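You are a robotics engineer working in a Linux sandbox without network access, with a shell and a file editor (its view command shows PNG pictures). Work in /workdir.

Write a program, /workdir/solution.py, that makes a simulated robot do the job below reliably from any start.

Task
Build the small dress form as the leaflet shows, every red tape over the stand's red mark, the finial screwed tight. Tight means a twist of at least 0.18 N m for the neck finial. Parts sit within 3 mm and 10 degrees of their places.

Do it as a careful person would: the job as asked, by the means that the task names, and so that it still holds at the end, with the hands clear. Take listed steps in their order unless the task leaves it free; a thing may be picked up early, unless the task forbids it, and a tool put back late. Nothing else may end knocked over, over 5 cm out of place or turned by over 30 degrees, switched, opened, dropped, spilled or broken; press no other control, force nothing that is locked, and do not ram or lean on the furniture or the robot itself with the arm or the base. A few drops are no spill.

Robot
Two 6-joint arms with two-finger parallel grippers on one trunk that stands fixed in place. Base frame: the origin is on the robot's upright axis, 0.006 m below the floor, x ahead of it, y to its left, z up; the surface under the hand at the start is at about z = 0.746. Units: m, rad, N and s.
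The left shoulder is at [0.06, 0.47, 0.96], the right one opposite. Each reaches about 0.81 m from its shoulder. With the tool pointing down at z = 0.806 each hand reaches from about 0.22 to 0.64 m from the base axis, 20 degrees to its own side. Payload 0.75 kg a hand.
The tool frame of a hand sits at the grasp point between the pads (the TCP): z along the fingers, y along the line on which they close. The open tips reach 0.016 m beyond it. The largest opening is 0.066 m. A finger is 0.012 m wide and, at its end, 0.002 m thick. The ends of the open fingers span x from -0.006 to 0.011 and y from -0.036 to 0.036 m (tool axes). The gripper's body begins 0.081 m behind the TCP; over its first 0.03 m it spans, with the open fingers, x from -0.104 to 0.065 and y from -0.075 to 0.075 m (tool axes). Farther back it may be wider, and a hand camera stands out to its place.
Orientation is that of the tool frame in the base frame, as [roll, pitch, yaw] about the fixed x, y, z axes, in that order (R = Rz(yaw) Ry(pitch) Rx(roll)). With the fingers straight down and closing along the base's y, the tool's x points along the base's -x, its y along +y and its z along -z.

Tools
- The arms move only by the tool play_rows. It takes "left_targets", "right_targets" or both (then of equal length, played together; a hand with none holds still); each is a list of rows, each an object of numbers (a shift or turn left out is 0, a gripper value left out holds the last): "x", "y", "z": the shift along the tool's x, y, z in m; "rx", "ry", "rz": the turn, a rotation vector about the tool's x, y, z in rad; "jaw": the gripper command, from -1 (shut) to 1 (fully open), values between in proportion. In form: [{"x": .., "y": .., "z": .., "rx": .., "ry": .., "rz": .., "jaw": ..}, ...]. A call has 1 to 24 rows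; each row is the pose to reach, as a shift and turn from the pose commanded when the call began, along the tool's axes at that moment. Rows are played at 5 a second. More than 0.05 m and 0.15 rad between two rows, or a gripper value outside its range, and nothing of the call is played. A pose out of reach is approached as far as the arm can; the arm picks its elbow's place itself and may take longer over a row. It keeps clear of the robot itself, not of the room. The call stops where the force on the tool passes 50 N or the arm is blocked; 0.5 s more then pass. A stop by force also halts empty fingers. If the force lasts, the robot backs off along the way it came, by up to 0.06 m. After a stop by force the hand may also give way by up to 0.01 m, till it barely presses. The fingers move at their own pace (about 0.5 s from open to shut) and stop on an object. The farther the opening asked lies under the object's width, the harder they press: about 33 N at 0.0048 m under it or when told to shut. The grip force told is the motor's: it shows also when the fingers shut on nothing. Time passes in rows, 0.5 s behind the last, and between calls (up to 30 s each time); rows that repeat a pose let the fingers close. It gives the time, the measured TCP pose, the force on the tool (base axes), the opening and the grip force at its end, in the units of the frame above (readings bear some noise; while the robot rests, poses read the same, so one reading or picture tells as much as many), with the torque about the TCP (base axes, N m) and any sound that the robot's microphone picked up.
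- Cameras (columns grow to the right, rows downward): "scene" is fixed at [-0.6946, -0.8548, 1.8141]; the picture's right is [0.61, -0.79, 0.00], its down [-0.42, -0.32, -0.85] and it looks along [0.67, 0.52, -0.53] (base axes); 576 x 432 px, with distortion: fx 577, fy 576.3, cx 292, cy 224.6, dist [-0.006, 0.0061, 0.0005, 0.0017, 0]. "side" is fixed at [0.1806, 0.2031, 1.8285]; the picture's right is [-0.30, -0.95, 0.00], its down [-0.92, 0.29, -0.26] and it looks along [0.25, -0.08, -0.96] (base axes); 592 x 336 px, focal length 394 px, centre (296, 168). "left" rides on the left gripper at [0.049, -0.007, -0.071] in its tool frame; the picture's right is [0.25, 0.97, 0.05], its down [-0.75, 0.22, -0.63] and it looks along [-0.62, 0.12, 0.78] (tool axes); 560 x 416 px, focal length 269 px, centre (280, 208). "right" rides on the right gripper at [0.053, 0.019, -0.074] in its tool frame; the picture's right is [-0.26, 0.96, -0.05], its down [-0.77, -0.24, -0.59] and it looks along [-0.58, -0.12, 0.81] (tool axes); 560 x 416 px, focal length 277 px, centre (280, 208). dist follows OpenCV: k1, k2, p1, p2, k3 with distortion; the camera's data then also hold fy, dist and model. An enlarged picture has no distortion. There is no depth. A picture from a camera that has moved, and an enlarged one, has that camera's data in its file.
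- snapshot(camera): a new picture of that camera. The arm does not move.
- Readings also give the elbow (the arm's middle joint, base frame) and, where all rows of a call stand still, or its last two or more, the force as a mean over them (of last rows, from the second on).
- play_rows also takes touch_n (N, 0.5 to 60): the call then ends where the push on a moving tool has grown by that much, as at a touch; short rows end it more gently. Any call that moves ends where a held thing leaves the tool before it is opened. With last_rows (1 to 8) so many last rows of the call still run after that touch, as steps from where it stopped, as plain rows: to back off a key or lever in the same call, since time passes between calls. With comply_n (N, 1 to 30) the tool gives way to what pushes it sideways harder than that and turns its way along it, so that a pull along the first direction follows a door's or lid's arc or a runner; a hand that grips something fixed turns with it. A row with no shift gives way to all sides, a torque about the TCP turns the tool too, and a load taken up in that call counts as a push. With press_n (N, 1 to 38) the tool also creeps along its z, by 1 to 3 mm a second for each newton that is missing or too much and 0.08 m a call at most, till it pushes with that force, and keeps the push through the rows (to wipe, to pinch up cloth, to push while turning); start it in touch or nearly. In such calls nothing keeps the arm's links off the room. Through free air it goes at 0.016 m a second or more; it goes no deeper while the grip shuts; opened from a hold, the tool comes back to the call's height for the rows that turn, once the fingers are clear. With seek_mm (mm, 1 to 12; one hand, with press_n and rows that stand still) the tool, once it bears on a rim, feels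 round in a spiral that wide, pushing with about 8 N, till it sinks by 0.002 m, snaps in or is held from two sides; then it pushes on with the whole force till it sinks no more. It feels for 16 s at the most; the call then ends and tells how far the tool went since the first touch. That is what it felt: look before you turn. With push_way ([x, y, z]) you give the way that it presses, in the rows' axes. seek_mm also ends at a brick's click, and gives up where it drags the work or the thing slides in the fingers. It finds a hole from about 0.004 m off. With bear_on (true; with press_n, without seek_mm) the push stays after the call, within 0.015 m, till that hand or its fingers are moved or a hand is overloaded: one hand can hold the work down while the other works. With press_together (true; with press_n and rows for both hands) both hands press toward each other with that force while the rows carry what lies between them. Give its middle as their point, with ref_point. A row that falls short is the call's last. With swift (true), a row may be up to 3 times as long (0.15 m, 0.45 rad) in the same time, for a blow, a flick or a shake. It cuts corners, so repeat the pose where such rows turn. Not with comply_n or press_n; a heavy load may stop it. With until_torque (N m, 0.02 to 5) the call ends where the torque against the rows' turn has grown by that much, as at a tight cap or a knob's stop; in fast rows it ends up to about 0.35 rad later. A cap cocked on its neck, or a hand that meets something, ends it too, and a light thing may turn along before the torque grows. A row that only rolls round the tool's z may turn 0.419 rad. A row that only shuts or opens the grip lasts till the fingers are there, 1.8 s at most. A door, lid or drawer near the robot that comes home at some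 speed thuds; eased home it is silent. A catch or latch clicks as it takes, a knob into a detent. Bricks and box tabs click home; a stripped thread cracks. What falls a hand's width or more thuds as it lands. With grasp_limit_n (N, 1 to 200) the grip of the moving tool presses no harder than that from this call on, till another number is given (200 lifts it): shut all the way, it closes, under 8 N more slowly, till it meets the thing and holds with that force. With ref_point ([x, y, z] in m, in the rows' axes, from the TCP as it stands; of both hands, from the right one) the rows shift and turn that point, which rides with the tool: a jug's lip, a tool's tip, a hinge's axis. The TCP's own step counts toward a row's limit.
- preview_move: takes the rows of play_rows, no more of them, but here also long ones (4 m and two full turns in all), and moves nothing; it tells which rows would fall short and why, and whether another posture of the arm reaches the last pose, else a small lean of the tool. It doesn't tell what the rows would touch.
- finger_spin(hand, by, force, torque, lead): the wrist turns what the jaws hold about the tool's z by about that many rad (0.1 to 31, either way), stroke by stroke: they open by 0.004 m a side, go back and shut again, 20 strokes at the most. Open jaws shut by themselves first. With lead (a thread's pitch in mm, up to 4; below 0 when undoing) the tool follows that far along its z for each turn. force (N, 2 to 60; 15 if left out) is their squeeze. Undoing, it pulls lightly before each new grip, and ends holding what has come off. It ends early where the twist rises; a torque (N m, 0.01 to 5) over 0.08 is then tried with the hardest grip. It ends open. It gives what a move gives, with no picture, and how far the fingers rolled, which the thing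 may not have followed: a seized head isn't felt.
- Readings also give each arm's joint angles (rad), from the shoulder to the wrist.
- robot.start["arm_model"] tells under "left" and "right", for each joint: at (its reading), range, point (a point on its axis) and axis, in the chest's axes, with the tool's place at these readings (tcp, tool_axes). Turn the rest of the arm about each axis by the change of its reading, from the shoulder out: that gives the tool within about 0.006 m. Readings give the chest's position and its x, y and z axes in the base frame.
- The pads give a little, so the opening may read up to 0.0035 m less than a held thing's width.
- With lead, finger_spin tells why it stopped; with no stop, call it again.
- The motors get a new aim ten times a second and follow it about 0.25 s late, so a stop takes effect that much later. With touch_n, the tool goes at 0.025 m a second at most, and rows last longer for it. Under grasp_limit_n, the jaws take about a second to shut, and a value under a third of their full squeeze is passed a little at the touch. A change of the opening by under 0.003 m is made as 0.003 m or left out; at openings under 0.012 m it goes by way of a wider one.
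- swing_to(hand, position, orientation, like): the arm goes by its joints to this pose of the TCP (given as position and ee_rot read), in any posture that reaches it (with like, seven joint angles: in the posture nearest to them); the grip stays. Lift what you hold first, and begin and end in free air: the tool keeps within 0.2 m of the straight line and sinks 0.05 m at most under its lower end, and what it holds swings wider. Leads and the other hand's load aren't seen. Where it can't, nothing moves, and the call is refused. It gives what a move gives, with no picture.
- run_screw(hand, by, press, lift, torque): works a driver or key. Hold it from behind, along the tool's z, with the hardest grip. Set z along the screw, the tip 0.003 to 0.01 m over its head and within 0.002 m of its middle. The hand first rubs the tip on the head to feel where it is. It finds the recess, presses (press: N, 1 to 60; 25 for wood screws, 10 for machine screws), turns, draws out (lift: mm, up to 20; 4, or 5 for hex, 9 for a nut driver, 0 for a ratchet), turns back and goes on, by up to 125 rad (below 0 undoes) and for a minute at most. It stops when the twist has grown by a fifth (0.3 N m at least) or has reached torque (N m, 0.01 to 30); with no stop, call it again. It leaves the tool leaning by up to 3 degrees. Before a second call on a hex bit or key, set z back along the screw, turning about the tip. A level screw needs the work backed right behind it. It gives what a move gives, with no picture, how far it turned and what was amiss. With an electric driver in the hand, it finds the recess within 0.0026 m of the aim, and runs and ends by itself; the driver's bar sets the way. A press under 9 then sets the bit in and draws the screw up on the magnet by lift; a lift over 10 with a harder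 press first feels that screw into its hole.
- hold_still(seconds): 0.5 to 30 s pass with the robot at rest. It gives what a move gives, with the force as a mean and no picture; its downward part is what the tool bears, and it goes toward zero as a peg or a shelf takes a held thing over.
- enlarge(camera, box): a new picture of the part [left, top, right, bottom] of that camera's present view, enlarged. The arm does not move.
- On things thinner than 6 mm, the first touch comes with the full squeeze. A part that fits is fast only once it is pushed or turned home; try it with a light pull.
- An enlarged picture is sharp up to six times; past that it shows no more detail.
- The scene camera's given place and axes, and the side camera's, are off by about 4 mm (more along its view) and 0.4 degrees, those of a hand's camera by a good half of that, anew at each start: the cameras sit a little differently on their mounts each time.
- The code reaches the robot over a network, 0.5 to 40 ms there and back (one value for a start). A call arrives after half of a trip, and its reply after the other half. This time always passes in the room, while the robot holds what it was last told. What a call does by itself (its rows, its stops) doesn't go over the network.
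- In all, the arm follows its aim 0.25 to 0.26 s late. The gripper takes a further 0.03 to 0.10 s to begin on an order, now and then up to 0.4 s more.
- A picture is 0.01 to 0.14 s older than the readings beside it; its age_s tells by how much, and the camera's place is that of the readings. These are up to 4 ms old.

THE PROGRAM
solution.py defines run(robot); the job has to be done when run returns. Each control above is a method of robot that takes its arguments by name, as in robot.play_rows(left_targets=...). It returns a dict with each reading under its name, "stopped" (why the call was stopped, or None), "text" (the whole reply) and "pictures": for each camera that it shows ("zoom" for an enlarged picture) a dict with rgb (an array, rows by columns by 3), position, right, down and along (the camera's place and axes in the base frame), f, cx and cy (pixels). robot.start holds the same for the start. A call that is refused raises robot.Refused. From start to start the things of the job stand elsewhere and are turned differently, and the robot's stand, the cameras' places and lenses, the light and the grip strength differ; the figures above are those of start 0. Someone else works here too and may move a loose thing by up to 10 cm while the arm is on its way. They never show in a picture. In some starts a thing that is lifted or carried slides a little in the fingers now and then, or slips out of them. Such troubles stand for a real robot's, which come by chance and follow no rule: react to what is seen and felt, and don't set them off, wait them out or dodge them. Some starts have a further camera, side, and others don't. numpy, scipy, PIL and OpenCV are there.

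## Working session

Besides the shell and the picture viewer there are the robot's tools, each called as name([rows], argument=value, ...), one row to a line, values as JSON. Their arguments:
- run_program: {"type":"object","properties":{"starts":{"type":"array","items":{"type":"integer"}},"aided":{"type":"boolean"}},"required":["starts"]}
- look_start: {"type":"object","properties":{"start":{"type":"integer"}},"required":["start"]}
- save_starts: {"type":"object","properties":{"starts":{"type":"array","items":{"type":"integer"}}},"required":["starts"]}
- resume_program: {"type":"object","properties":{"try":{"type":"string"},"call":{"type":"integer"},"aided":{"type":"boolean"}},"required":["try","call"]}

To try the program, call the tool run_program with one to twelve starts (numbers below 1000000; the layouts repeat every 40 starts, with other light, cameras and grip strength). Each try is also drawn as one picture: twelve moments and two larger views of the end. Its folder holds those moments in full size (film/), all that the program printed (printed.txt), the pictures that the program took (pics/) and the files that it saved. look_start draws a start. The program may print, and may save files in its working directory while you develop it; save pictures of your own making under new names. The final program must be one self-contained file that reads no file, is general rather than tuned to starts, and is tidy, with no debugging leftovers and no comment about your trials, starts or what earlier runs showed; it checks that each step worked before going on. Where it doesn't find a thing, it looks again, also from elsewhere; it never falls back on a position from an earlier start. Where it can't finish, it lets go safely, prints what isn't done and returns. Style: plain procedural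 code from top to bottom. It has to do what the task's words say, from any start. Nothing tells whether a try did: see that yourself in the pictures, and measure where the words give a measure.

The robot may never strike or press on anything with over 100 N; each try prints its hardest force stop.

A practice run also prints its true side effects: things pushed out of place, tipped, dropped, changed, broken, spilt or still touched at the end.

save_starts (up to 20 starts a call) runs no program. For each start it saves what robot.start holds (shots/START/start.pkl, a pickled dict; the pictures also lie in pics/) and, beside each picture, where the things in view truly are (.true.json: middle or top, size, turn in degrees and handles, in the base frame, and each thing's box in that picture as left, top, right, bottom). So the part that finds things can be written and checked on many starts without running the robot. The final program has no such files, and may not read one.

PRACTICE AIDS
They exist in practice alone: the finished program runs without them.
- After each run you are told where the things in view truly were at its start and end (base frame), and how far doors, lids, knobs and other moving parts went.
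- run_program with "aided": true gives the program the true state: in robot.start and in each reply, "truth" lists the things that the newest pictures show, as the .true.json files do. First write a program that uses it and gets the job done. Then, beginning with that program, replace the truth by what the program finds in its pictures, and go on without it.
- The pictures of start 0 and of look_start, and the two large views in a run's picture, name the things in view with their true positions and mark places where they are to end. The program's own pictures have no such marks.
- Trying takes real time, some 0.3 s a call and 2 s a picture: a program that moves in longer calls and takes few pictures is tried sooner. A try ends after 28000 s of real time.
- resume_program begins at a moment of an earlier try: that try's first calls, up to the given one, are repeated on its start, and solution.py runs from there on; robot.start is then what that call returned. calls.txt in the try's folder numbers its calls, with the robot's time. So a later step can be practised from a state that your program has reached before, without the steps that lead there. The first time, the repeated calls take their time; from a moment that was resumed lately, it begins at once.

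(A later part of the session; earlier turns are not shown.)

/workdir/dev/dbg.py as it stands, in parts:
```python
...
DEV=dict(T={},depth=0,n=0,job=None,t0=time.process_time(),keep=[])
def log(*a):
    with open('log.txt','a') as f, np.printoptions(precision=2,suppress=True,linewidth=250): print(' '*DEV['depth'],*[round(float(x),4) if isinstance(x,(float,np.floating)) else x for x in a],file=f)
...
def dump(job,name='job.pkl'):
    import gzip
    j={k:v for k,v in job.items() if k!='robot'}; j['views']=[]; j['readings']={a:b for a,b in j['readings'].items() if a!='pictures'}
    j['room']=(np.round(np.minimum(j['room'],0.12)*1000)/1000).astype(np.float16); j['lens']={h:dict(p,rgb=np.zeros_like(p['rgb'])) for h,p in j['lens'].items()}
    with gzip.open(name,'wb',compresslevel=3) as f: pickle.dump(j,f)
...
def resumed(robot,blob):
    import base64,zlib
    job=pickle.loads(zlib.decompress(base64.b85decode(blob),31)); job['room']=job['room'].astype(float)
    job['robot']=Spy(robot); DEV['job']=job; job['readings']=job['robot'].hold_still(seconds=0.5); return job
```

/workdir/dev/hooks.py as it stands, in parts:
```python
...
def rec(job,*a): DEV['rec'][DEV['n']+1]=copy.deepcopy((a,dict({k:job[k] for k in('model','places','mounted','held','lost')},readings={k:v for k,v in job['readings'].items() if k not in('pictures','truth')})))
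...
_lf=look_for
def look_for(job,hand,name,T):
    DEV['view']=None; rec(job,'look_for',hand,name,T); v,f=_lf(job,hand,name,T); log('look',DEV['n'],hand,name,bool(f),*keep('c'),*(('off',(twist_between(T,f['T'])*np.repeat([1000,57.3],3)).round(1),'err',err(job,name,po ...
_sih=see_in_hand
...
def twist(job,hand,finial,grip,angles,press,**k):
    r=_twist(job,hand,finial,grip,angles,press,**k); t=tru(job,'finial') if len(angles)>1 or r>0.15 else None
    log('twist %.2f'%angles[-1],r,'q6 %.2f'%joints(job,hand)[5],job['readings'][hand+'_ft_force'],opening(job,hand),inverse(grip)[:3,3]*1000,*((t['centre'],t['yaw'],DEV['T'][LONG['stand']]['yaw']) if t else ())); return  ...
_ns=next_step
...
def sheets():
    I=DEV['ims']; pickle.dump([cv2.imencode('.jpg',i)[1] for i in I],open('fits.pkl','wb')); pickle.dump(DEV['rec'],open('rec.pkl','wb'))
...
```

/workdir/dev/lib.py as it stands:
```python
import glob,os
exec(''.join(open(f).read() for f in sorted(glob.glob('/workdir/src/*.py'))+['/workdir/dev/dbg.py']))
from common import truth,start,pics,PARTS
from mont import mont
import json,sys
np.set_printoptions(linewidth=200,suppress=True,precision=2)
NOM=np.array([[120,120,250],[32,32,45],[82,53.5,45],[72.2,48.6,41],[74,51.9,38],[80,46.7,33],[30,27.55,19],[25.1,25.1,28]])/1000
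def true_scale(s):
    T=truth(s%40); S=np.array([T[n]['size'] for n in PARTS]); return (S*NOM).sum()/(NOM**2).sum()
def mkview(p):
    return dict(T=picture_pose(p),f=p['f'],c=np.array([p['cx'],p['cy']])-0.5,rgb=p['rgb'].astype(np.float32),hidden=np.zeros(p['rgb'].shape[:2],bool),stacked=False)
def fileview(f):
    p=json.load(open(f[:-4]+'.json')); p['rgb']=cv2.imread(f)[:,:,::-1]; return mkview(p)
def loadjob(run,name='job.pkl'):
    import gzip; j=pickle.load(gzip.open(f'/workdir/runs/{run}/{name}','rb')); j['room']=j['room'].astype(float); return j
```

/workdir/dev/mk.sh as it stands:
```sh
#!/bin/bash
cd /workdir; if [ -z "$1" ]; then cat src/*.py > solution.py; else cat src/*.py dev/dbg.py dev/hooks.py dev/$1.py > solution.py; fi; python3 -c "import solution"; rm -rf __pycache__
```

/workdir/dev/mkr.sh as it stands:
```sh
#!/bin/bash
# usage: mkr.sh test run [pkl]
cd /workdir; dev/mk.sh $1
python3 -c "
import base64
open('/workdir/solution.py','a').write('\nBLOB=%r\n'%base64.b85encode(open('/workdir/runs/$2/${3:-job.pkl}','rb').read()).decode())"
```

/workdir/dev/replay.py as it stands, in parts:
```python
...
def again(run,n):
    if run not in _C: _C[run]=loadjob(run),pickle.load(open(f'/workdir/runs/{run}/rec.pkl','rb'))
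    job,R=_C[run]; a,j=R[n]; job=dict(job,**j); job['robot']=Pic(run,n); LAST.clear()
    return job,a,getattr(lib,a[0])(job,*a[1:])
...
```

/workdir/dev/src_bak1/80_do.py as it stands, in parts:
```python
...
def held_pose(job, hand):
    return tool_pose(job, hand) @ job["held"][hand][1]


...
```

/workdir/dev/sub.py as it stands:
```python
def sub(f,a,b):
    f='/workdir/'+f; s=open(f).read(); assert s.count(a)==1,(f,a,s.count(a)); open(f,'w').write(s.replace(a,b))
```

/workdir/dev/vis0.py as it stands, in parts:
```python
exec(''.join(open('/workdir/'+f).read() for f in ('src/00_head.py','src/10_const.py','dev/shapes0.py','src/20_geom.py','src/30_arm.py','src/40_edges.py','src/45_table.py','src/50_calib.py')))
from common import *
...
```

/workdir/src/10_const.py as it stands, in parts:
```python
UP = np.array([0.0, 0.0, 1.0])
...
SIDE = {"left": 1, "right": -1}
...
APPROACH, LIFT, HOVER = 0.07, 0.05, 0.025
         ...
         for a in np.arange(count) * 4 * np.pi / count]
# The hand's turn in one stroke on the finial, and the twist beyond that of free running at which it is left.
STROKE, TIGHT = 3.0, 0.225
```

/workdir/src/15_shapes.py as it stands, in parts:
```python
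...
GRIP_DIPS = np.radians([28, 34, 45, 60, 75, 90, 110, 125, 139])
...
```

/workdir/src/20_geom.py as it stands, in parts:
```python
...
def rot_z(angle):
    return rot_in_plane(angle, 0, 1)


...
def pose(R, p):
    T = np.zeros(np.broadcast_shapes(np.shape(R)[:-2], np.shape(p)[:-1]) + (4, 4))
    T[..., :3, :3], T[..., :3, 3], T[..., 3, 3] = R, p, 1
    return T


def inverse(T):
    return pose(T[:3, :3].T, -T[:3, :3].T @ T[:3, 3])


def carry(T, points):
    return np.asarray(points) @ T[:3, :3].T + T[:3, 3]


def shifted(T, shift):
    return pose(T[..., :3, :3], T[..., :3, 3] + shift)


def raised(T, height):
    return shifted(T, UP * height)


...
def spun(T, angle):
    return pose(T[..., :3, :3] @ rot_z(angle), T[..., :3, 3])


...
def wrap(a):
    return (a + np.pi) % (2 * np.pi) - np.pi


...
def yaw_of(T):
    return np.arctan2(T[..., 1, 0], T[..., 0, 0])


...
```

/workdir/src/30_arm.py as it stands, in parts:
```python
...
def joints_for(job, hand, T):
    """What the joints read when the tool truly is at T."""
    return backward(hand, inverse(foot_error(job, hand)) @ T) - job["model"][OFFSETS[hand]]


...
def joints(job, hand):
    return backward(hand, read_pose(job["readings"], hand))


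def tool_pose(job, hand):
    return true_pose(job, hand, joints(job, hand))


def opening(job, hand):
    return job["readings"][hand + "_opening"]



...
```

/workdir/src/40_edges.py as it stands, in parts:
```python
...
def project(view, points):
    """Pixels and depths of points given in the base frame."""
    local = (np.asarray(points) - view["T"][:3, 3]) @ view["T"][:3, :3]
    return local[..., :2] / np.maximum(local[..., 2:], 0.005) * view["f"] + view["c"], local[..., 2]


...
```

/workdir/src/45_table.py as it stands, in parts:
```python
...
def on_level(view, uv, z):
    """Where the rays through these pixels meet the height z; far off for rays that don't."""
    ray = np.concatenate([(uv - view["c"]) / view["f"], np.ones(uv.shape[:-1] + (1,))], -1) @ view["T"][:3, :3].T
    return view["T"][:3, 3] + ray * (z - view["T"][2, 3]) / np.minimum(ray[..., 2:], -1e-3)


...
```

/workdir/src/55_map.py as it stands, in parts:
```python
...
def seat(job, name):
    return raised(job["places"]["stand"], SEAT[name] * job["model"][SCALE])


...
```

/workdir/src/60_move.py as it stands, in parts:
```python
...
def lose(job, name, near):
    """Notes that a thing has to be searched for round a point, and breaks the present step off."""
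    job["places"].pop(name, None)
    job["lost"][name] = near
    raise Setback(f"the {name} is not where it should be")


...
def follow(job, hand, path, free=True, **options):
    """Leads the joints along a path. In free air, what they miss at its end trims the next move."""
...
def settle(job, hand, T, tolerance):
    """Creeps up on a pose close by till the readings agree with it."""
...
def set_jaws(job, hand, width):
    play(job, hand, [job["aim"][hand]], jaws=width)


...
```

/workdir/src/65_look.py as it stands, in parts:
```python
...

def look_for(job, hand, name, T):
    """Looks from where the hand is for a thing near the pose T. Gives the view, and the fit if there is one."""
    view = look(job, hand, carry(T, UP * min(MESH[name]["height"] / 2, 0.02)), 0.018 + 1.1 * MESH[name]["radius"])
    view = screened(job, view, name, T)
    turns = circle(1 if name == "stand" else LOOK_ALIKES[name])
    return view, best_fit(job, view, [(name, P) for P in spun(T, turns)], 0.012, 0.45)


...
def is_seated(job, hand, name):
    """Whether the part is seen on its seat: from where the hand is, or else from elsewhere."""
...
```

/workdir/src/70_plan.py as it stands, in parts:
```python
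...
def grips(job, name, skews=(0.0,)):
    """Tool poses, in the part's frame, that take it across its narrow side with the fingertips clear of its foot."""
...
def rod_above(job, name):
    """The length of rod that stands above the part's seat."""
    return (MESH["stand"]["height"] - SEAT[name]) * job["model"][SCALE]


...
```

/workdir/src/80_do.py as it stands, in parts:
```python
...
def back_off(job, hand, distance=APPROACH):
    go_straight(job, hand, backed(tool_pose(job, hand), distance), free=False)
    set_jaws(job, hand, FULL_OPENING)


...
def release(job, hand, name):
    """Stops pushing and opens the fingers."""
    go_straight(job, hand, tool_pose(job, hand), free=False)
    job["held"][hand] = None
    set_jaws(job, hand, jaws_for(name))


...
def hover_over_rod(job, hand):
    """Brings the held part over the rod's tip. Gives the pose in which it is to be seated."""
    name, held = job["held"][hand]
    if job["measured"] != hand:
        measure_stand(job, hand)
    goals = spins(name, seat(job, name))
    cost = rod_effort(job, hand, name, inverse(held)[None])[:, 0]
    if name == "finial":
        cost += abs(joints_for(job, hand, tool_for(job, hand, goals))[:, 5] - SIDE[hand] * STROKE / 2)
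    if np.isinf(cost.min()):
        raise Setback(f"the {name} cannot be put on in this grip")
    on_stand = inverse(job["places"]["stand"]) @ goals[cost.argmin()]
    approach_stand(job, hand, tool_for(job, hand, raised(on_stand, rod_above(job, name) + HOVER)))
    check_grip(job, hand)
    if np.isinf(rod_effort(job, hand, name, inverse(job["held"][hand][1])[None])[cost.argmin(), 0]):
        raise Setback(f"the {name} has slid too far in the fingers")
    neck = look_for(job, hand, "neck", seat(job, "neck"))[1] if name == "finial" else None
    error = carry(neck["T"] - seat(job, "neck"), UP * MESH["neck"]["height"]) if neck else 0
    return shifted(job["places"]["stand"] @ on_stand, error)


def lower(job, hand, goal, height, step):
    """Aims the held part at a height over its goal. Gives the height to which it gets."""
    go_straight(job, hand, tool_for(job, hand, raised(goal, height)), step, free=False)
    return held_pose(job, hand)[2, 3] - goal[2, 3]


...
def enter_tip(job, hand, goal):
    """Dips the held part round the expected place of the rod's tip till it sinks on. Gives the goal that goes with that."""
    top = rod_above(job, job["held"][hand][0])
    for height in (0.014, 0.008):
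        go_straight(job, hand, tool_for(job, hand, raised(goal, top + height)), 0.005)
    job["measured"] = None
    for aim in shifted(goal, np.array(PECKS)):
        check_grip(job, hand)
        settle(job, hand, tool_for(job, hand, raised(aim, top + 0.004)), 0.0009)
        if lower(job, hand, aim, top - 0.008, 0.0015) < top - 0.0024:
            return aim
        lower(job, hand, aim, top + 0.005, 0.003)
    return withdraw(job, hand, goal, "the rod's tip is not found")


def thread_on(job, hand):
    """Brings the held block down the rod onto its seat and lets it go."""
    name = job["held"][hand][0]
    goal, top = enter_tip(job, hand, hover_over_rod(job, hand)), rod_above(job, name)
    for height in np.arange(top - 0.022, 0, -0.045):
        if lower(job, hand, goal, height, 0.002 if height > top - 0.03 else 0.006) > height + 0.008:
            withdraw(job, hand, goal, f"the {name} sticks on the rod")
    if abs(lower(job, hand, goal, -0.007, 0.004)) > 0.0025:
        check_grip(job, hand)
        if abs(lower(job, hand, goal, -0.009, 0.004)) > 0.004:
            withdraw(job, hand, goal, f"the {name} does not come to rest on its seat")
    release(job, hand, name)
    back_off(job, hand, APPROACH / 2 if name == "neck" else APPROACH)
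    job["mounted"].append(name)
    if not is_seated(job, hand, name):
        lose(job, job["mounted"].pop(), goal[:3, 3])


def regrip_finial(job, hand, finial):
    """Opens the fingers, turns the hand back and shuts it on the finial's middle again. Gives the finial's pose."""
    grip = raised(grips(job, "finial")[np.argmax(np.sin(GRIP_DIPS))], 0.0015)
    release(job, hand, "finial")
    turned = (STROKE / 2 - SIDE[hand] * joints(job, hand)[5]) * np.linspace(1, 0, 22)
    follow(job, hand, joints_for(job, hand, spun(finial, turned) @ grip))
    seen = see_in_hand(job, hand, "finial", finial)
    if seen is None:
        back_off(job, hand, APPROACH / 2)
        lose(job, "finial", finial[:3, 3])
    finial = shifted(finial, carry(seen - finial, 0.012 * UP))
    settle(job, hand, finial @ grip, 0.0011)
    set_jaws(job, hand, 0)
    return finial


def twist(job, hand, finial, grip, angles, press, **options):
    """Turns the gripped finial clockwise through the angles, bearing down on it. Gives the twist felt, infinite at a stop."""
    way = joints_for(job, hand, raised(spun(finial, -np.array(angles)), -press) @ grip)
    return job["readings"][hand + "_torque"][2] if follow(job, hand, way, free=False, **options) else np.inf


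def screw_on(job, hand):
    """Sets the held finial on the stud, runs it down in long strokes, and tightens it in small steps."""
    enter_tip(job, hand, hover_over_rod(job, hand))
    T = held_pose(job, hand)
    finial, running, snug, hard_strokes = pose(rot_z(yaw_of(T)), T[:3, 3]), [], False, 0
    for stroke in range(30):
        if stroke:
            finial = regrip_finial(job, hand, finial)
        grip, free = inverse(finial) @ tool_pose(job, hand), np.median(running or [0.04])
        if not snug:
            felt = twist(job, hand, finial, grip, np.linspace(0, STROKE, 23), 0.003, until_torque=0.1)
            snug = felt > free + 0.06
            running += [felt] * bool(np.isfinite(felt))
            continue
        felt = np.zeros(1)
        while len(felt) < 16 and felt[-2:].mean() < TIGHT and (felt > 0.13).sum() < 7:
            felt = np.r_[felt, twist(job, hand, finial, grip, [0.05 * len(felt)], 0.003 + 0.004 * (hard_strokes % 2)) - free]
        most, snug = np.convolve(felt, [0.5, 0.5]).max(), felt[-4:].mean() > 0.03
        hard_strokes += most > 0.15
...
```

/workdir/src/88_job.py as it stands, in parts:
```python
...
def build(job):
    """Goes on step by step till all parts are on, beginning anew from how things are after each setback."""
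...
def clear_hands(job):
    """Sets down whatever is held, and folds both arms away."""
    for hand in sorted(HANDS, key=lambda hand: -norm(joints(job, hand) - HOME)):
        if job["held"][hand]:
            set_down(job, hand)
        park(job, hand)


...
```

run_program(starts=[0,3,5,27], aided=true)

```text
start 0: the program ran to its end; ended at 795 s after 554 calls; force stops 0; side effects: none; picture: runs/026_start0/film.png
truly, at the start (base frame, m): dress form stand middle [0.528, 0.025, 0.877], turned -12.0 degrees; turned column middle [0.539, 0.197, 0.77], turned -75.0 degrees; hip block middle [0.353, 0.114, 0.77], turned 43.0 degrees; waist block middle [0.371, 0.335, 0.767], turned 128.0 degrees; bust block middle [0.568, -0.229, 0.766], turned 53.0 degrees; shoulder block middle [0.555, -0.09, 0.763], turned 11.0 degrees; neck block middle [0.397, 0.026, 0.756], turned -155.0 degrees; neck finial middle [0.361, -0.104, 0.761], turned 103.0 degrees; floss box middle [0.351, -0.484, 0.755], turned -30.0 degrees; dress form leaflet middle [0.726, 0.286, 0.883], turned -93.0 degrees; black thread cone middle [0.705, -0.307, 0.806], turned -175.0 degrees; needle box middle [0.47, -0.539, 0.762], turned -46.0 degrees
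truly, at the end (base frame, m): dress form stand middle [0.424, 0.143, 0.877], turned -13.0 degrees; turned column middle [0.425, 0.142, 0.79], turned -80.0 degrees; hip block middle [0.425, 0.145, 0.838], turned -15.0 degrees; waist block middle [0.424, 0.143, 0.883], turned -12.0 degrees; bust block middle [0.423, 0.139, 0.924], turned -13.0 degrees; shoulder block middle [0.424, 0.142, 0.961], turned -13.0 degrees; neck block middle [0.424, 0.143, 0.988], turned -13.0 degrees; neck finial middle [0.424, 0.143, 1.018], turned -11.0 degrees; floss box middle [0.351, -0.484, 0.755], turned -30.0 degrees
truly, parts that move: pink mailer left inner wall turns from 90 (shut) to 0 (open) degrees: 0 at the start, 0 to 0 on the way, 0 at the end; pink mailer left wall top turns from 90 (shut) to 0 (open) degrees: 0 at the start, 0 to 0 on the way, 0 at the end; pink mailer left outer wall turns from 90 (shut) to 0 (open) degrees: -0 at the start, -0 to -0 on the way, -0 at the end
setback: the column is not where it should be
Not done: the finial is tight, but not down on the neck. Not on the stand: nothing.

start 3: the program ran to its end; ended at 810 s after 575 calls; force stops 0; side effects: none; picture: runs/026_start3/film.png
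truly, at the start (base frame, m): dress form stand middle [0.278, 0.078, 0.86], turned 74.0 degrees; turned column middle [0.309, 0.298, 0.755], turned 16.0 degrees; hip block middle [0.24, 0.326, 0.755], turned 41.0 degrees; waist block middle [0.321, 0.445, 0.753], turned 75.0 degrees; bust block middle [0.271, -0.266, 0.751], turned 158.0 degrees; shoulder block middle [0.52, -0.03, 0.748], turned -147.0 degrees; neck block middle [0.377, 0.016, 0.741], turned 131.0 degrees; neck finial middle [0.35, 0.252, 0.746], turned -107.0 degrees; dress form leaflet middle [0.553, 0.361, 0.858], turned -83.0 degrees
truly, at the end (base frame, m): dress form stand middle [0.278, 0.078, 0.86], turned 74.0 degrees; turned column middle [0.278, 0.077, 0.775], turned 117.0 degrees; hip block middle [0.276, 0.078, 0.821], turned 74.0 degrees; waist block middle [0.277, 0.078, 0.866], turned 74.0 degrees; bust block middle [0.281, 0.077, 0.906], turned 73.0 degrees; shoulder block middle [0.278, 0.077, 0.943], turned 74.0 degrees; neck block middle [0.278, 0.077, 0.97], turned 73.0 degrees; neck finial middle [0.278, 0.078, 0.999], turned 118.0 degrees; floss box middle [0.307, -0.534, 0.741], turned 19.0 degrees
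truly, parts that move: pink mailer left inner wall turns from 90 (shut) to 0 (open) degrees: 0 at the start, 0 to 0 on the way, 0 at the end; pink mailer left wall top turns from 90 (shut) to 0 (open) degrees: 0 at the start, 0 to 0 on the way, 0 at the end; pink mailer left outer wall turns from 90 (shut) to 0 (open) degrees: -0 at the start, -0 to -0 on the way, -0 at the end; pink mailer left front ear turns from 90 (shut) to 0 (open) degrees: -0 at the start, -0 to -0 on the way, -0 at the end; pink mailer left back ear turns from 90 (shut) to 0 (open) degrees: 0 at the start, 0 to 0 on the way, 0 at the end
Not done: the finial is tight, but not down on the neck. Not on the stand: nothing.

start 5: the program ran to its end; ended at 836 s after 597 calls; force stops 0; side effects: none; picture: runs/026_start5/film.png
truly, at the start (base frame, m): dress form stand middle [0.422, 0.007, 0.868], turned 3.0 degrees; turned column middle [0.45, -0.19, 0.765], turned -160.0 degrees; hip block middle [0.286, -0.204, 0.765], turned 23.0 degrees; waist block middle [0.459, 0.319, 0.763], turned 62.0 degrees; bust block middle [0.372, 0.223, 0.761], turned 98.0 degrees; shoulder block middle [0.424, -0.324, 0.759], turned 151.0 degrees; neck block middle [0.517, -0.101, 0.752], turned 92.0 degrees; neck finial middle [0.289, -0.035, 0.756], turned -116.0 degrees; dress form leaflet middle [0.617, 0.282, 0.879], turned -85.0 degrees; grey thread cone middle [0.676, -0.111, 0.803], turned -57.0 degrees
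truly, at the end (base frame, m): dress form stand middle [0.37, 0.071, 0.868], turned 6.0 degrees; turned column middle [0.37, 0.071, 0.785], turned -48.0 degrees; hip block middle [0.37, 0.073, 0.83], turned 6.0 degrees; waist block middle [0.37, 0.071, 0.874], turned 6.0 degrees; bust block middle [0.37, 0.068, 0.914], turned 6.0 degrees; shoulder block middle [0.37, 0.07, 0.949], turned 6.0 degrees; neck block middle [0.37, 0.071, 0.976], turned 6.0 degrees; neck finial middle [0.37, 0.071, 1.004], turned 166.0 degrees; floss box middle [0.367, -0.547, 0.751], turned -37.0 degrees
truly, parts that move: pink mailer left inner wall turns from 90 (shut) to 0 (open) degrees: 0 at the start, 0 to 0 on the way, 0 at the end; pink mailer left wall top turns from 90 (shut) to 0 (open) degrees: 0 at the start, 0 to 0 on the way, 0 at the end; pink mailer left outer wall turns from 90 (shut) to 0 (open) degrees: -0 at the start, -0 to -0 on the way, -0 at the end; pink mailer left back ear turns from 90 (shut) to 0 (open) degrees: 0 at the start, 0 to 0 on the way, 0 at the end; pink mailer left lid wing turns from 90 (shut) to 0 (open) degrees: 0 at the start, 0 to 0 on the way, 0 at the end
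setback: the bust is not where it should be
setback: the neck has slid too far in the fingers
Not done: the finial is tight, but not down on the neck. Not on the stand: nothing.

start 27: the program ran to its end; ended at 2176 s after 1980 calls; force stops 0; side effects: none; picture: runs/026_start27/film.png
truly, at the start (base frame, m): dress form stand middle [0.489, 0.029, 0.867], turned 19.0 degrees; turned column middle [0.475, 0.174, 0.761], turned -104.0 degrees; hip block middle [0.287, -0.303, 0.761], turned 156.0 degrees; waist block middle [0.33, 0.059, 0.758], turned 95.0 degrees; bust block middle [0.329, 0.302, 0.757], turned -55.0 degrees; shoulder block middle [0.372, -0.166, 0.754], turned -146.0 degrees; neck block middle [0.571, -0.16, 0.747], turned -135.0 degrees; neck finial middle [0.291, -0.048, 0.752], turned -104.0 degrees; grey thread cone middle [0.633, -0.311, 0.8], turned 32.0 degrees; dress form leaflet middle [0.68, 0.21, 0.862], turned -90.0 degrees; pencil cup middle [0.725, -0.159, 0.785], turned -73.0 degrees; floss box middle [0.327, -0.547, 0.746], turned -43.0 degrees
truly, at the end (base frame, m): dress form stand middle [0.404, 0.112, 0.867], turned 19.0 degrees; turned column middle [0.403, 0.113, 0.781], turned -116.0 degrees; hip block middle [0.402, 0.114, 0.828], turned 20.0 degrees; waist block middle [0.403, 0.113, 0.873], turned 20.0 degrees; bust block middle [0.404, 0.109, 0.914], turned 19.0 degrees; shoulder block middle [0.403, 0.111, 0.951], turned 21.0 degrees; neck block middle [0.403, 0.112, 0.978], turned 19.0 degrees; neck finial middle [0.278, 0.189, 0.752], turned -138.0 degrees; floss box middle [0.327, -0.547, 0.746], turned -43.0 degrees
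truly, parts that move: pink mailer left inner wall turns from 90 (shut) to 0 (open) degrees: 0 at the start, 0 to 0 on the way, 0 at the end; pink mailer left wall top turns from 90 (shut) to 0 (open) degrees: 0 at the start, 0 to 0 on the way, 0 at the end
setback: the waist is not where it should be
setback: the rod's tip is not found
setback: the rod's tip is not found
setback: the rod's tip is not found
setback: the rod's tip is not found
setback: the rod's tip is not found
setback: the rod's tip is not found
setback: the rod's tip is not found
setback: the rod's tip is not found
setback: the rod's tip is not found
setback: the rod's tip is not found
Not done: the rod's tip is not found. Not on the stand: finial.
```

```bash
cd /workdir && sed -n '/screw_on/,$p' runs/026_start0/log.txt | cut -c1-190 | head -90; echo ======; sed -n '/screw_on/,$p' runs/026_start27/log.txt | cut -c1-170 | head -24
```

```text
 > screw_on left call 505 t 727 cpu 54
  look 507 right stand True 0.99 0.96 off [ 0.7  1.9 -2.2 -0.1 -0.   1.7] err [ 8.5 -2.8 -2.   0.1  0. ]
  in hand 508 finial 0.95 0.49 opening 0.0248 moved [ 0.1  0.3  0.8  0.1 -0.  -0. ] err [ 8.3 -4.7  1.  -0.   0. ]
  look 509 left neck False 0.86 0.31 plain False
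  in hand 512 finial 0.97 0.48 opening 0.0248 moved [ 0.1 -0.5 -0.8  0.2 -0.   0. ] err [ 8.  -4.2  0.7 -0.   0. ]
  AT TIP finial left true miss [0.02 0.06] yaw 0.0
  lower 1 (tip-8) lag 4.9 [0.3  0.15] [7.3, -7.4, 6.7]
  twist 3.00 0.03 q6 -1.51 [4.5, -4.7, 4.0] 0.0248 [ 1.49 -0.18 19.35] [0.424, 0.143, 1.018] -11.0 -13.0
  ODD 522 play_rows {'left hand out of reach, approached as far as the arm can': 'row 1 (row 1: joint 6 at its end (1 is at the shoulder); short by 0.002 m and 0.14 rad)'}
  in hand 523 finial 0.6 1.0 opening 0.0519 moved [ 2.6 -1.7  3.1 -0.6 -1.6  0. ] err [10.4 -6.1  4.7  0.   0. ]
  ODD 524 play_rows {'left hand out of reach, approached as far as the arm can': 'row 1 (row 1: joint 6 at its end (1 is at the shoulder); short by 0.002 m and 0.122 rad)'}
  ODD 526 play_rows {'left hand out of reach, approached as far as the arm can': 'row 2 (row 2: joint 6 at its end (1 is at the shoulder); short by 0.008 m and 0.14 rad)'}
  twist 3.00 inf q6 -3.06 [8.1, -7.5, -2.4] 0.025 [ 5.52 -0.54 17.94] [0.423, 0.143, 1.019] -11.0 -13.0
  ODD 532 play_rows {'left hand out of reach, approached as far as the arm can': 'row 7 (row 7: joint 6 at its end (1 is at the shoulder); short by 0.001 m and 0.052 rad)'}
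  in hand 533 finial 0.66 1.0 opening 0.0519 moved [-0.2  0.4  1.1  0.4 -1.4 -0.2] err [ 9.9 -5.9  5.8  0.   0. ]
  ODD 534 play_rows {'left hand out of reach, approached as far as the arm can': 'row 1 (row 1: joint 6 at its end (1 is at the shoulder); short by 0.002 m and 0.122 rad)'}
  ODD 536 play_rows {'left hand out of reach, approached as far as the arm can': 'row 1 (row 1: joint 6 at its end (1 is at the shoulder); short by 0.015 m and 0.07 rad)'}
  twist 0.05 inf q6 -3.06 [4.7, -3.0, 0.3] 0.0 [ 4.04 -1.76 51.27] [0.424, 0.143, 1.018] -11.0 -13.0
  look 542 left finial True 0.95 1.0 off [ 0.2 -0.   5.7  0.2  0.2  0.3] err [ 8.1 -4.8  1.  -0.   0. ]
  look 544 left finial True 0.98 1.0 off [-0.4 -1.2  5.9 -0.1  0.   0.3] err [ 7.5 -5.9  1.1 -0.   0. ]
  look 546 left finial True 0.85 1.0 off [-0.2 -1.6  5.8 -0.3  0.6  0.1] err [ 7.6 -6.3  1.1 -0.   0. ]
  look 549 left finial True 0.99 1.0 off [-0.6  0.6  6.5  0.3 -0.1 -0.2] err [ 7.2 -4.1  1.8 -0.   0. ]
 > clear_hands call 549 t 786 cpu 55
======
 > screw_on left call 592 t 833 cpu 60
  look 595 right stand True 0.97 0.93 off [ 0.2  1.4 -0.2 -0.1  0.1 -2.7] err [ 7.  -1.5 -0.1 -0.5  0. ]
  in hand 596 finial 0.99 0.44 opening 0.0248 moved [ 0.3  0.2 -0.6 -0.3  0.2  0. ] err [ 6.7 -2.3 -0.3  0.   0. ]
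  look 597 left neck False 0.92 0.33 plain False
  in hand 600 finial 0.99 0.44 opening 0.0248 moved [-0.1 -0.1  0.5 -0.  -0.   0. ] err [ 6.7 -1.9  0.3  0.   0. ]
  AT TIP finial left true miss [-0.   -1.07] yaw -0.0
  lower 1 (tip-8) lag 6.5 [-0.11  0.53] [6.8, -8.2, 5.8]
  lower 14 (tip+5) lag -2.2 [-0.1   1.06] [-6.5, 6.4, -3.7]
  in hand 606 finial 0.98 0.45 opening 0.0248 moved [-0.1 -0.4 -0.2 -0.5 -0.3  0. ] err [ 6.5 -2.3  0.4  0.   0. ]
  AT TIP finial left true miss [ 2.97 -0.98] yaw -0.0
  lower 1 (tip-8) lag 8.2 [-0.42  0.97] [6.0, -7.2, 6.4]
  lower 14 (tip+5) lag -1.4 [0.17 0.28] [-6.0, 7.4, -3.9]
  in hand 614 finial 0.98 0.45 opening 0.0248 moved [-0.   0.   0.1 -0.   0.   0. ] err [ 6.2 -2.7  0.4  0.   0. ]
  AT TIP finial left true miss [-3.03 -0.09] yaw -0.0
  lower 1 (tip-8) lag 7.9 [-0.28 -1.39] [5.6, -6.4, 6.8]
  lower 14 (tip+5) lag -0.6 [ 0.34 -0.81] [-6.7, 7.0, -2.9]
  in hand 623 finial 0.95 0.45 opening 0.0248 moved [ 0.2  0.3 -0.9  1.7 -2.2 -0. ] err [ 7.  -1.6 -0.8  0.   5. ]
  AT TIP finial left true miss [ 0.   -3.98] yaw -0.0
  lower 1 (tip-8) lag 7.4 [0.8  0.31] [6.3, -7.3, 6.4]
  lower 14 (tip+5) lag -0.5 [0.64 0.45] [-6.6, 7.3, -4.2]
  in hand 630 finial 0.97 0.44 opening 0.0248 moved [ 0.2  0.2  0.8  0.5 -0.9 -0. ] err [ 6.1 -1.6 -0.   0.   2. ]
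  AT TIP finial left true miss [0. 1.] yaw -0.0
  lower 1 (tip-8) lag 6.2 [ 0.25 -1.06] [7.3, -6.6, 6.0]
  lower 14 (tip+5) lag -1.3 [-0.15 -0.37] [-6.8, 6.5, -3.3]
```

```bash
cd /workdir && for s in 0 3 5 27; do grep "AT TIP" runs/026_start$s/log.txt | head -8 | awk '{printf "%s %s %s %s %s %s %s| ", $3,$4,$7,$8,$9,$10,$11}'; echo; done
```

```text
column left [ 0.9 -0.01] yaw 0.0| hip left [ 0.48 -1.17] yaw 1.7| waist left [-0.3 0.08] yaw -0.9 | bust left [-0.36 -1.15] yaw 1.1 | shoulder left [ 1.13 -0.5 ] yaw| neck left [ 0.03 -1.02] yaw 1.0| finial left [0.02 0.06] yaw 0.0 | 
column left [-1.06 -1.05] yaw -0.0 | hip left [-0.81 -0.55] yaw 0.6 | waist left [ 0.09 -0.2 ] yaw| bust right [-0.81 -0.24] yaw 0.0 | shoulder right [-0.54 0.15] yaw 0.1 | neck left [-0.92 0.01] yaw 0.0 | finial left [-0. 0.12] yaw -0.0 | 
column right [0.01 1.01] yaw -0.0 | hip right [-0.71 0.8 ] yaw 0.0| waist left [-0.93 -0.11] yaw -1.0 | bust left [-0.36 0.92] yaw 0.1 | shoulder right [-1.19 1.58] yaw -0.9 | neck right [1.05 0.98] yaw 0.0 | finial left [-0.07 -1.07] yaw 0.0 | 
column left [ 0.15 -0.1 ] yaw| hip right [0.73 0.81] yaw -0.1 | waist right [0.32 1.92] yaw 1.1 | waist right [2.28 0.98] yaw 1.0 | waist right [-0.7 3.03] yaw 0.7 | waist right [ 0.32 -0.94] yaw 1.2| bust left [-0.01 -0.35] yaw -3.1 | shoulder left [ 0.87 -0.46] yaw 0.0| 
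```

```bash
cd /workdir && grep -A1 "AT TIP finial" runs/026_start27/log.txt | grep -v '^--' | paste - - | python3 -c "
import sys,re,numpy as np
R=[]
for l in sys.stdin:
    m=re.search(r'miss \[(.*?)\].*lag (\S+)',l); R.append((round(float(np.hypot(*map(float,m[1].split()))),1),float(m[2])))
print(sorted(R)[:60])"; for s in 3 5; do grep -A2 "AT TIP finial" runs/026_start$s/log.txt| cut -c1-150; done; cd dev; python3 replay.py 026_start0:509,512,523,533,542,544 026_start27:597,600
```

```text
[(0.9, 6.2), (1.0, 6.2), (1.0, 6.4), (1.0, 6.4), (1.0, 6.6), (1.0, 6.7), (1.0, 8.4), (1.1, 6.2), (1.1, 6.4), (1.1, 6.5), (1.4, 6.1), (1.4, 6.3), (1.4, 6.5), (1.4, 6.5), (1.4, 6.6), (1.4, 8.1), (1.6, 5.9), (2.0, 6.7), (2.0, 7.9), (2.0, 8.1), (2.0, 8.2), (2.0, 8.3), (2.0, 8.5), (2.1, 6.0), (2.1, 7.3), (2.1, 8.4), (2.1, 8.6), (2.1, 8.7), (2.2, 6.4), (2.2, 6.6), (2.2, 7.0), (2.2, 7.8), (2.2, 8.1), (2.2, 8.2), (2.2, 8.2), (2.2, 8.4), (2.2, 8.4), (2.3, 6.8), (2.3, 8.1), (2.3, 8.1), (2.3, 8.6), (2.7, 8.5), (2.8, 8.3), (2.8, 8.6), (2.9, 8.1), (2.9, 8.3), (2.9, 8.5), (3.0, 7.2), (3.0, 7.9), (3.0, 8.3), (3.1, 6.4), (3.1, 7.1), (3.1, 8.2), (3.1, 8.2), (3.2, 7.8), (3.2, 8.0), (3.2, 8.2), (3.2, 8.2), (3.2, 8.3), (3.2, 8.4)]
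  AT TIP finial left true miss [-0.    0.12] yaw -0.0
  lower 1 (tip-8) lag 4.9 [ 0.1  -0.01] [3.1, -4.4, 3.6]
  ODD 505 play_rows {'stopped': 'stopped in row 3 (left hand): the torque grew by the amount asked; the commanded pose is now the measured one', 'stop
  AT TIP finial left true miss [-0.07 -1.07] yaw 0.0
  lower 1 (tip-8) lag 5.0 [-0.84 -0.43] [5.1, -8.1, 6.3]
  twist 3.00 0.03 q6 -1.44 [5.0, -5.2, 7.1] 0.0241 [ 1.41 -0.2  18.31] [0.37, 0.071, 1.004] -117.0 6.0
```

View /workdir/dev/m.png

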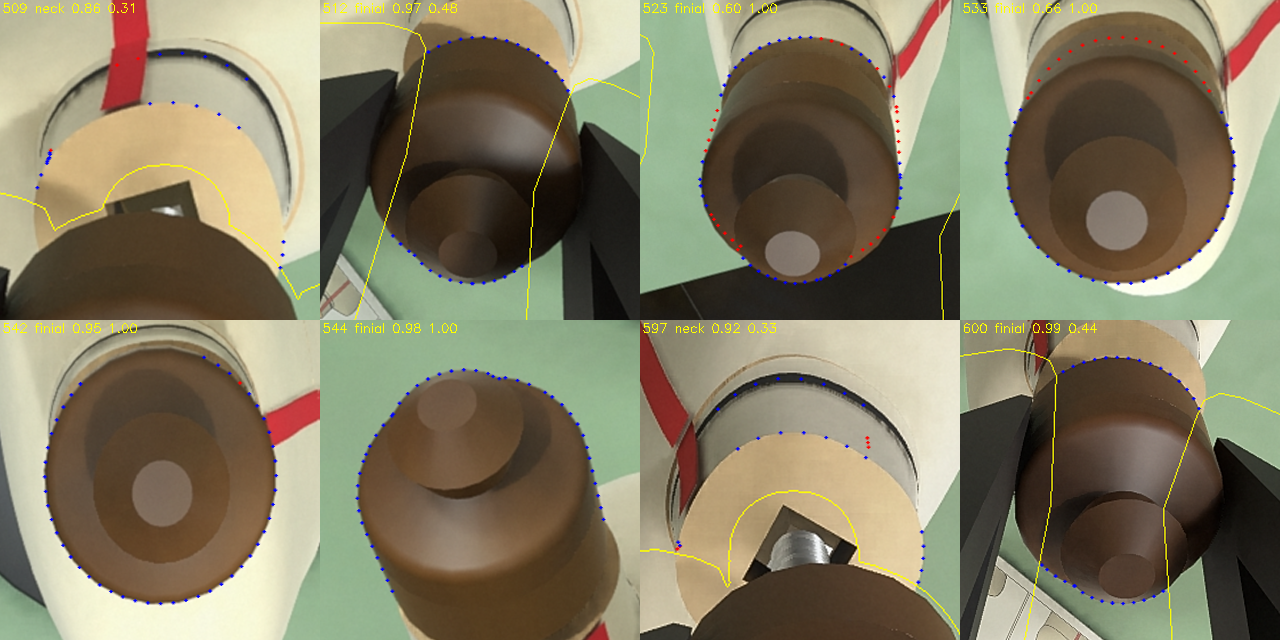

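```bash
cd /workdir && python3 - <<'EOF'
import sys; sys.path.insert(0,'dev')
from sub import sub
s=open('src/80_do.py').read()
s=s[:s.index('def regrip_finial')]+'''def regrip_finial(job, hand, finial):
    """Opens the fingers, turns the hand back and shuts it on the finial's middle again. Gives the finial's pose."""
    grip = raised(grips(job, "finial")[np.argmax(np.sin(GRIP_DIPS))], 0.0015)
    release(job, hand, "finial")
    back = STROKE / 2 - SIDE[hand] * joints(job, hand)[5]
    finial = pose(rot_z(yaw_of(tool_pose(job, hand) @ inverse(grip)) + back), finial[:3, 3])
    follow(job, hand, joints_for(job, hand, spun(finial, np.linspace(-back, 0, 22)) @ grip))
    view, fit = look_for(job, hand, "finial", finial)
    if fit:
        middle = carry(finial, 0.015 * UP)
        finial = shifted(finial, on_level(view, project(view, carry(fit["T"], 0.015 * UP))[0], middle[2]) - middle)
    settle(job, hand, finial @ grip, 0.0011)
    set_jaws(job, hand, 0)
    if opening(job, hand) < 0.018:
        back_off(job, hand, APPROACH / 2)
        lose(job, job["mounted"].pop(), finial[:3, 3])
    return finial


def twist(job, hand, finial, grip, angles, press, **options):
    """Turns the gripped finial clockwise through the angles, bearing down on it. Gives the twist felt and the angle reached."""
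    follow(job, hand, joints_for(job, hand, raised(spun(finial, -np.array(angles)), -press) @ grip), free=False, **options)
    return job["readings"][hand + "_torque"][2], wrap(yaw_of(finial) - yaw_of(tool_pose(job, hand) @ inverse(grip)) - 1) + 1


def screw_on(job, hand):
    """Sets the held finial on the stud, runs it down in long strokes, and tightens it in small steps."""
    goal = enter_tip(job, hand, hover_over_rod(job, hand))
    job["mounted"].append("finial")
    finial, running, snug, hard_strokes = pose(goal[:3, :3], held_pose(job, hand)[:3, 3]), [], False, 0
    for stroke in range(30):
        if stroke:
            finial = regrip_finial(job, hand, finial)
        grip, free = inverse(finial) @ tool_pose(job, hand), np.median(running or [0.04])
        if not snug:
            felt, angle = twist(job, hand, finial, grip, np.linspace(0, STROKE, 23), 0.003, until_torque=0.1)
            finial[2, 3] = max(finial[2, 3] - PITCH * angle / (2 * np.pi), goal[2, 3])
            snug = angle < STROKE - 0.1 or felt > free + 0.06
            running += [felt] * (not snug)
            continue
        felt = np.zeros(1)
        while len(felt) < 16 and felt[-2:].mean() < TIGHT and (felt > 0.13).sum() < 7:
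            felt = np.r_[felt, twist(job, hand, finial, grip, [0.05 * len(felt)], 0.003 + 0.004 * (hard_strokes % 2))[0] - free]
        most, snug = np.convolve(felt, [0.5, 0.5]).max(), felt[-4:].mean() > 0.03
        hard_strokes += most > 0.15
        if most >= TIGHT - 0.01 * min(hard_strokes - 1, 4) and hard_strokes:
            release(job, hand, "finial")
            back_off(job, hand, APPROACH / 2)
            if not is_seated(job, hand, "finial"):
                raise RuntimeError("the finial is tight, but not down on the neck")
            return
    release(job, hand, "finial")
    back_off(job, hand, APPROACH / 2)
    raise RuntimeError("the finial does not get tight")
'''
open('src/80_do.py','w').write(s)
sub('src/10_const.py','''# The hand's turn in one stroke on the finial, and the twist beyond that of free running at which it is left.
STROKE, TIGHT = 3.0, 0.225''','''# The hand's turn in one stroke on the finial, the thread's pitch, and the twist beyond that of free running at which it is left.
STROKE, PITCH, TIGHT = 3.0, 0.001, 0.225''')
sub('src/80_do.py','''    top = rod_above(job, job["held"][hand][0])
    for height in (0.014''','''    name, heights = job["held"][hand][0], []
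    top = rod_above(job, name)
    for height in (0.014''')
sub('src/80_do.py','''        if lower(job, hand, aim, top - 0.008, 0.0015) < top - 0.0024:
''','''        heights.append(lower(job, hand, aim, top - 0.008, 0.0015))
        if heights[-1] < top - 0.0024 or name == "finial" and heights[-1] < max(heights) - 0.0014:
''')
sub('src/65_look.py','''def look_for(job, hand, name, T):''','''def look_for(job, hand, name, T, share=0.45):''')
sub('src/65_look.py','''0.012, 0.45)''','''0.012, share)''')
sub('src/80_do.py','''seat(job, "neck"))[1] if''','''seat(job, "neck"), 0.25)[1] if''')
sub('src/60_move.py','''    job["places"].pop(name, None)
''','''    job["places"].pop(name, None)
    job["mounted"] = [other for other in job["mounted"] if other != name]
''')
sub('src/80_do.py','lose(job, job["mounted"].pop(), finial[:3, 3])','lose(job, "finial", finial[:3, 3])')
sub('src/80_do.py','lose(job, job["mounted"].pop(), goal[:3, 3])','lose(job, name, goal[:3, 3])')
sub('dev/hooks.py','''def look_for(job,hand,name,T):
    DEV['view']=None; rec(job,'look_for',hand,name,T); v,f=_lf(job,hand,name,T);''','''def look_for(job,hand,name,T,*a):
    DEV['view']=None; rec(job,'look_for',hand,name,T,*a); v,f=_lf(job,hand,name,T,*a);''')
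sub('dev/hooks.py',"if len(angles)>1 or r>0.15 else None","if len(angles)>1 or r[0]>0.15 else None")
sub('dev/hooks.py',"%angles[-1],r,","%angles[-1],*r,finial[:3,3]*1000,")
EOF
cat > dev/t11.py <<'EOF'
def run(robot):
    job=resumed(robot,BLOB)
    try:
        try: build(job); print('built')
        except (Setback,RuntimeError) as e: print('not done',e)
        clear_hands(job)
    except Exception: log(traceback.format_exc()); print('CRASH',traceback.format_exc()[-200:])
    dump(job); sheets()
EOF
dev/mkr.sh t11 026_start27 job592.pkl; grep -A1 "AT TIP finial" runs/026_start27/log.txt | grep -v '^--' | paste - - | python3 -c "
import sys,re,numpy as np
R=[]
for l in sys.stdin:
    m=re.search(r'miss \[(.*?)\].*lag (\S+)',l); R.append((round(float(np.hypot(*map(float,m[1].split()))),1),float(m[2])))
print(sorted(R)[-25:])"
```

```text
[(6.1, 8.4), (6.1, 8.5), (6.1, 8.5), (6.2, 8.3), (6.2, 8.8), (6.3, 7.8), (6.3, 8.3), (6.4, 8.0), (6.4, 8.4), (6.7, 8.1), (7.1, 8.0), (7.1, 8.2), (7.1, 8.2), (7.1, 8.4), (7.1, 8.5), (7.2, 8.0), (7.2, 8.3), (7.2, 8.7), (7.2, 8.8), (7.8, 8.1), (8.0, 8.3), (8.0, 8.7), (8.6, 8.3), (8.7, 9.1), (9.0, 8.3)]
```

resume_program(try="026_start27", call=592, aided=true)

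```text
start 27: the program ran to its end; ended at 1427 s after 508 calls; force stops 0; side effects: none; picture: runs/027_start27/film.png
truly, at the start (base frame, m): dress form stand middle [0.489, 0.029, 0.867], turned 19.0 degrees; turned column middle [0.475, 0.174, 0.761], turned -104.0 degrees; hip block middle [0.287, -0.303, 0.761], turned 156.0 degrees; waist block middle [0.33, 0.059, 0.758], turned 95.0 degrees; bust block middle [0.329, 0.302, 0.757], turned -55.0 degrees; shoulder block middle [0.372, -0.166, 0.754], turned -146.0 degrees; neck block middle [0.571, -0.16, 0.747], turned -135.0 degrees; neck finial middle [0.291, -0.048, 0.752], turned -104.0 degrees; grey thread cone middle [0.633, -0.311, 0.8], turned 32.0 degrees; dress form leaflet middle [0.68, 0.21, 0.862], turned -90.0 degrees; pencil cup middle [0.725, -0.159, 0.785], turned -73.0 degrees; floss box middle [0.327, -0.547, 0.746], turned -43.0 degrees
truly, at the end (base frame, m): dress form stand middle [0.416, 0.102, 0.867], turned 17.0 degrees; turned column middle [0.417, 0.101, 0.781], turned -115.0 degrees; hip block middle [0.416, 0.104, 0.828], turned 18.0 degrees; waist block middle [0.416, 0.103, 0.873], turned 18.0 degrees; bust block middle [0.418, 0.099, 0.914], turned 17.0 degrees; shoulder block middle [0.417, 0.101, 0.951], turned 18.0 degrees; neck block middle [0.417, 0.102, 0.978], turned 17.0 degrees; neck finial middle [0.416, 0.102, 1.007], turned -117.0 degrees; floss box middle [0.327, -0.547, 0.746], turned -43.0 degrees
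not done the finial does not get tight
```

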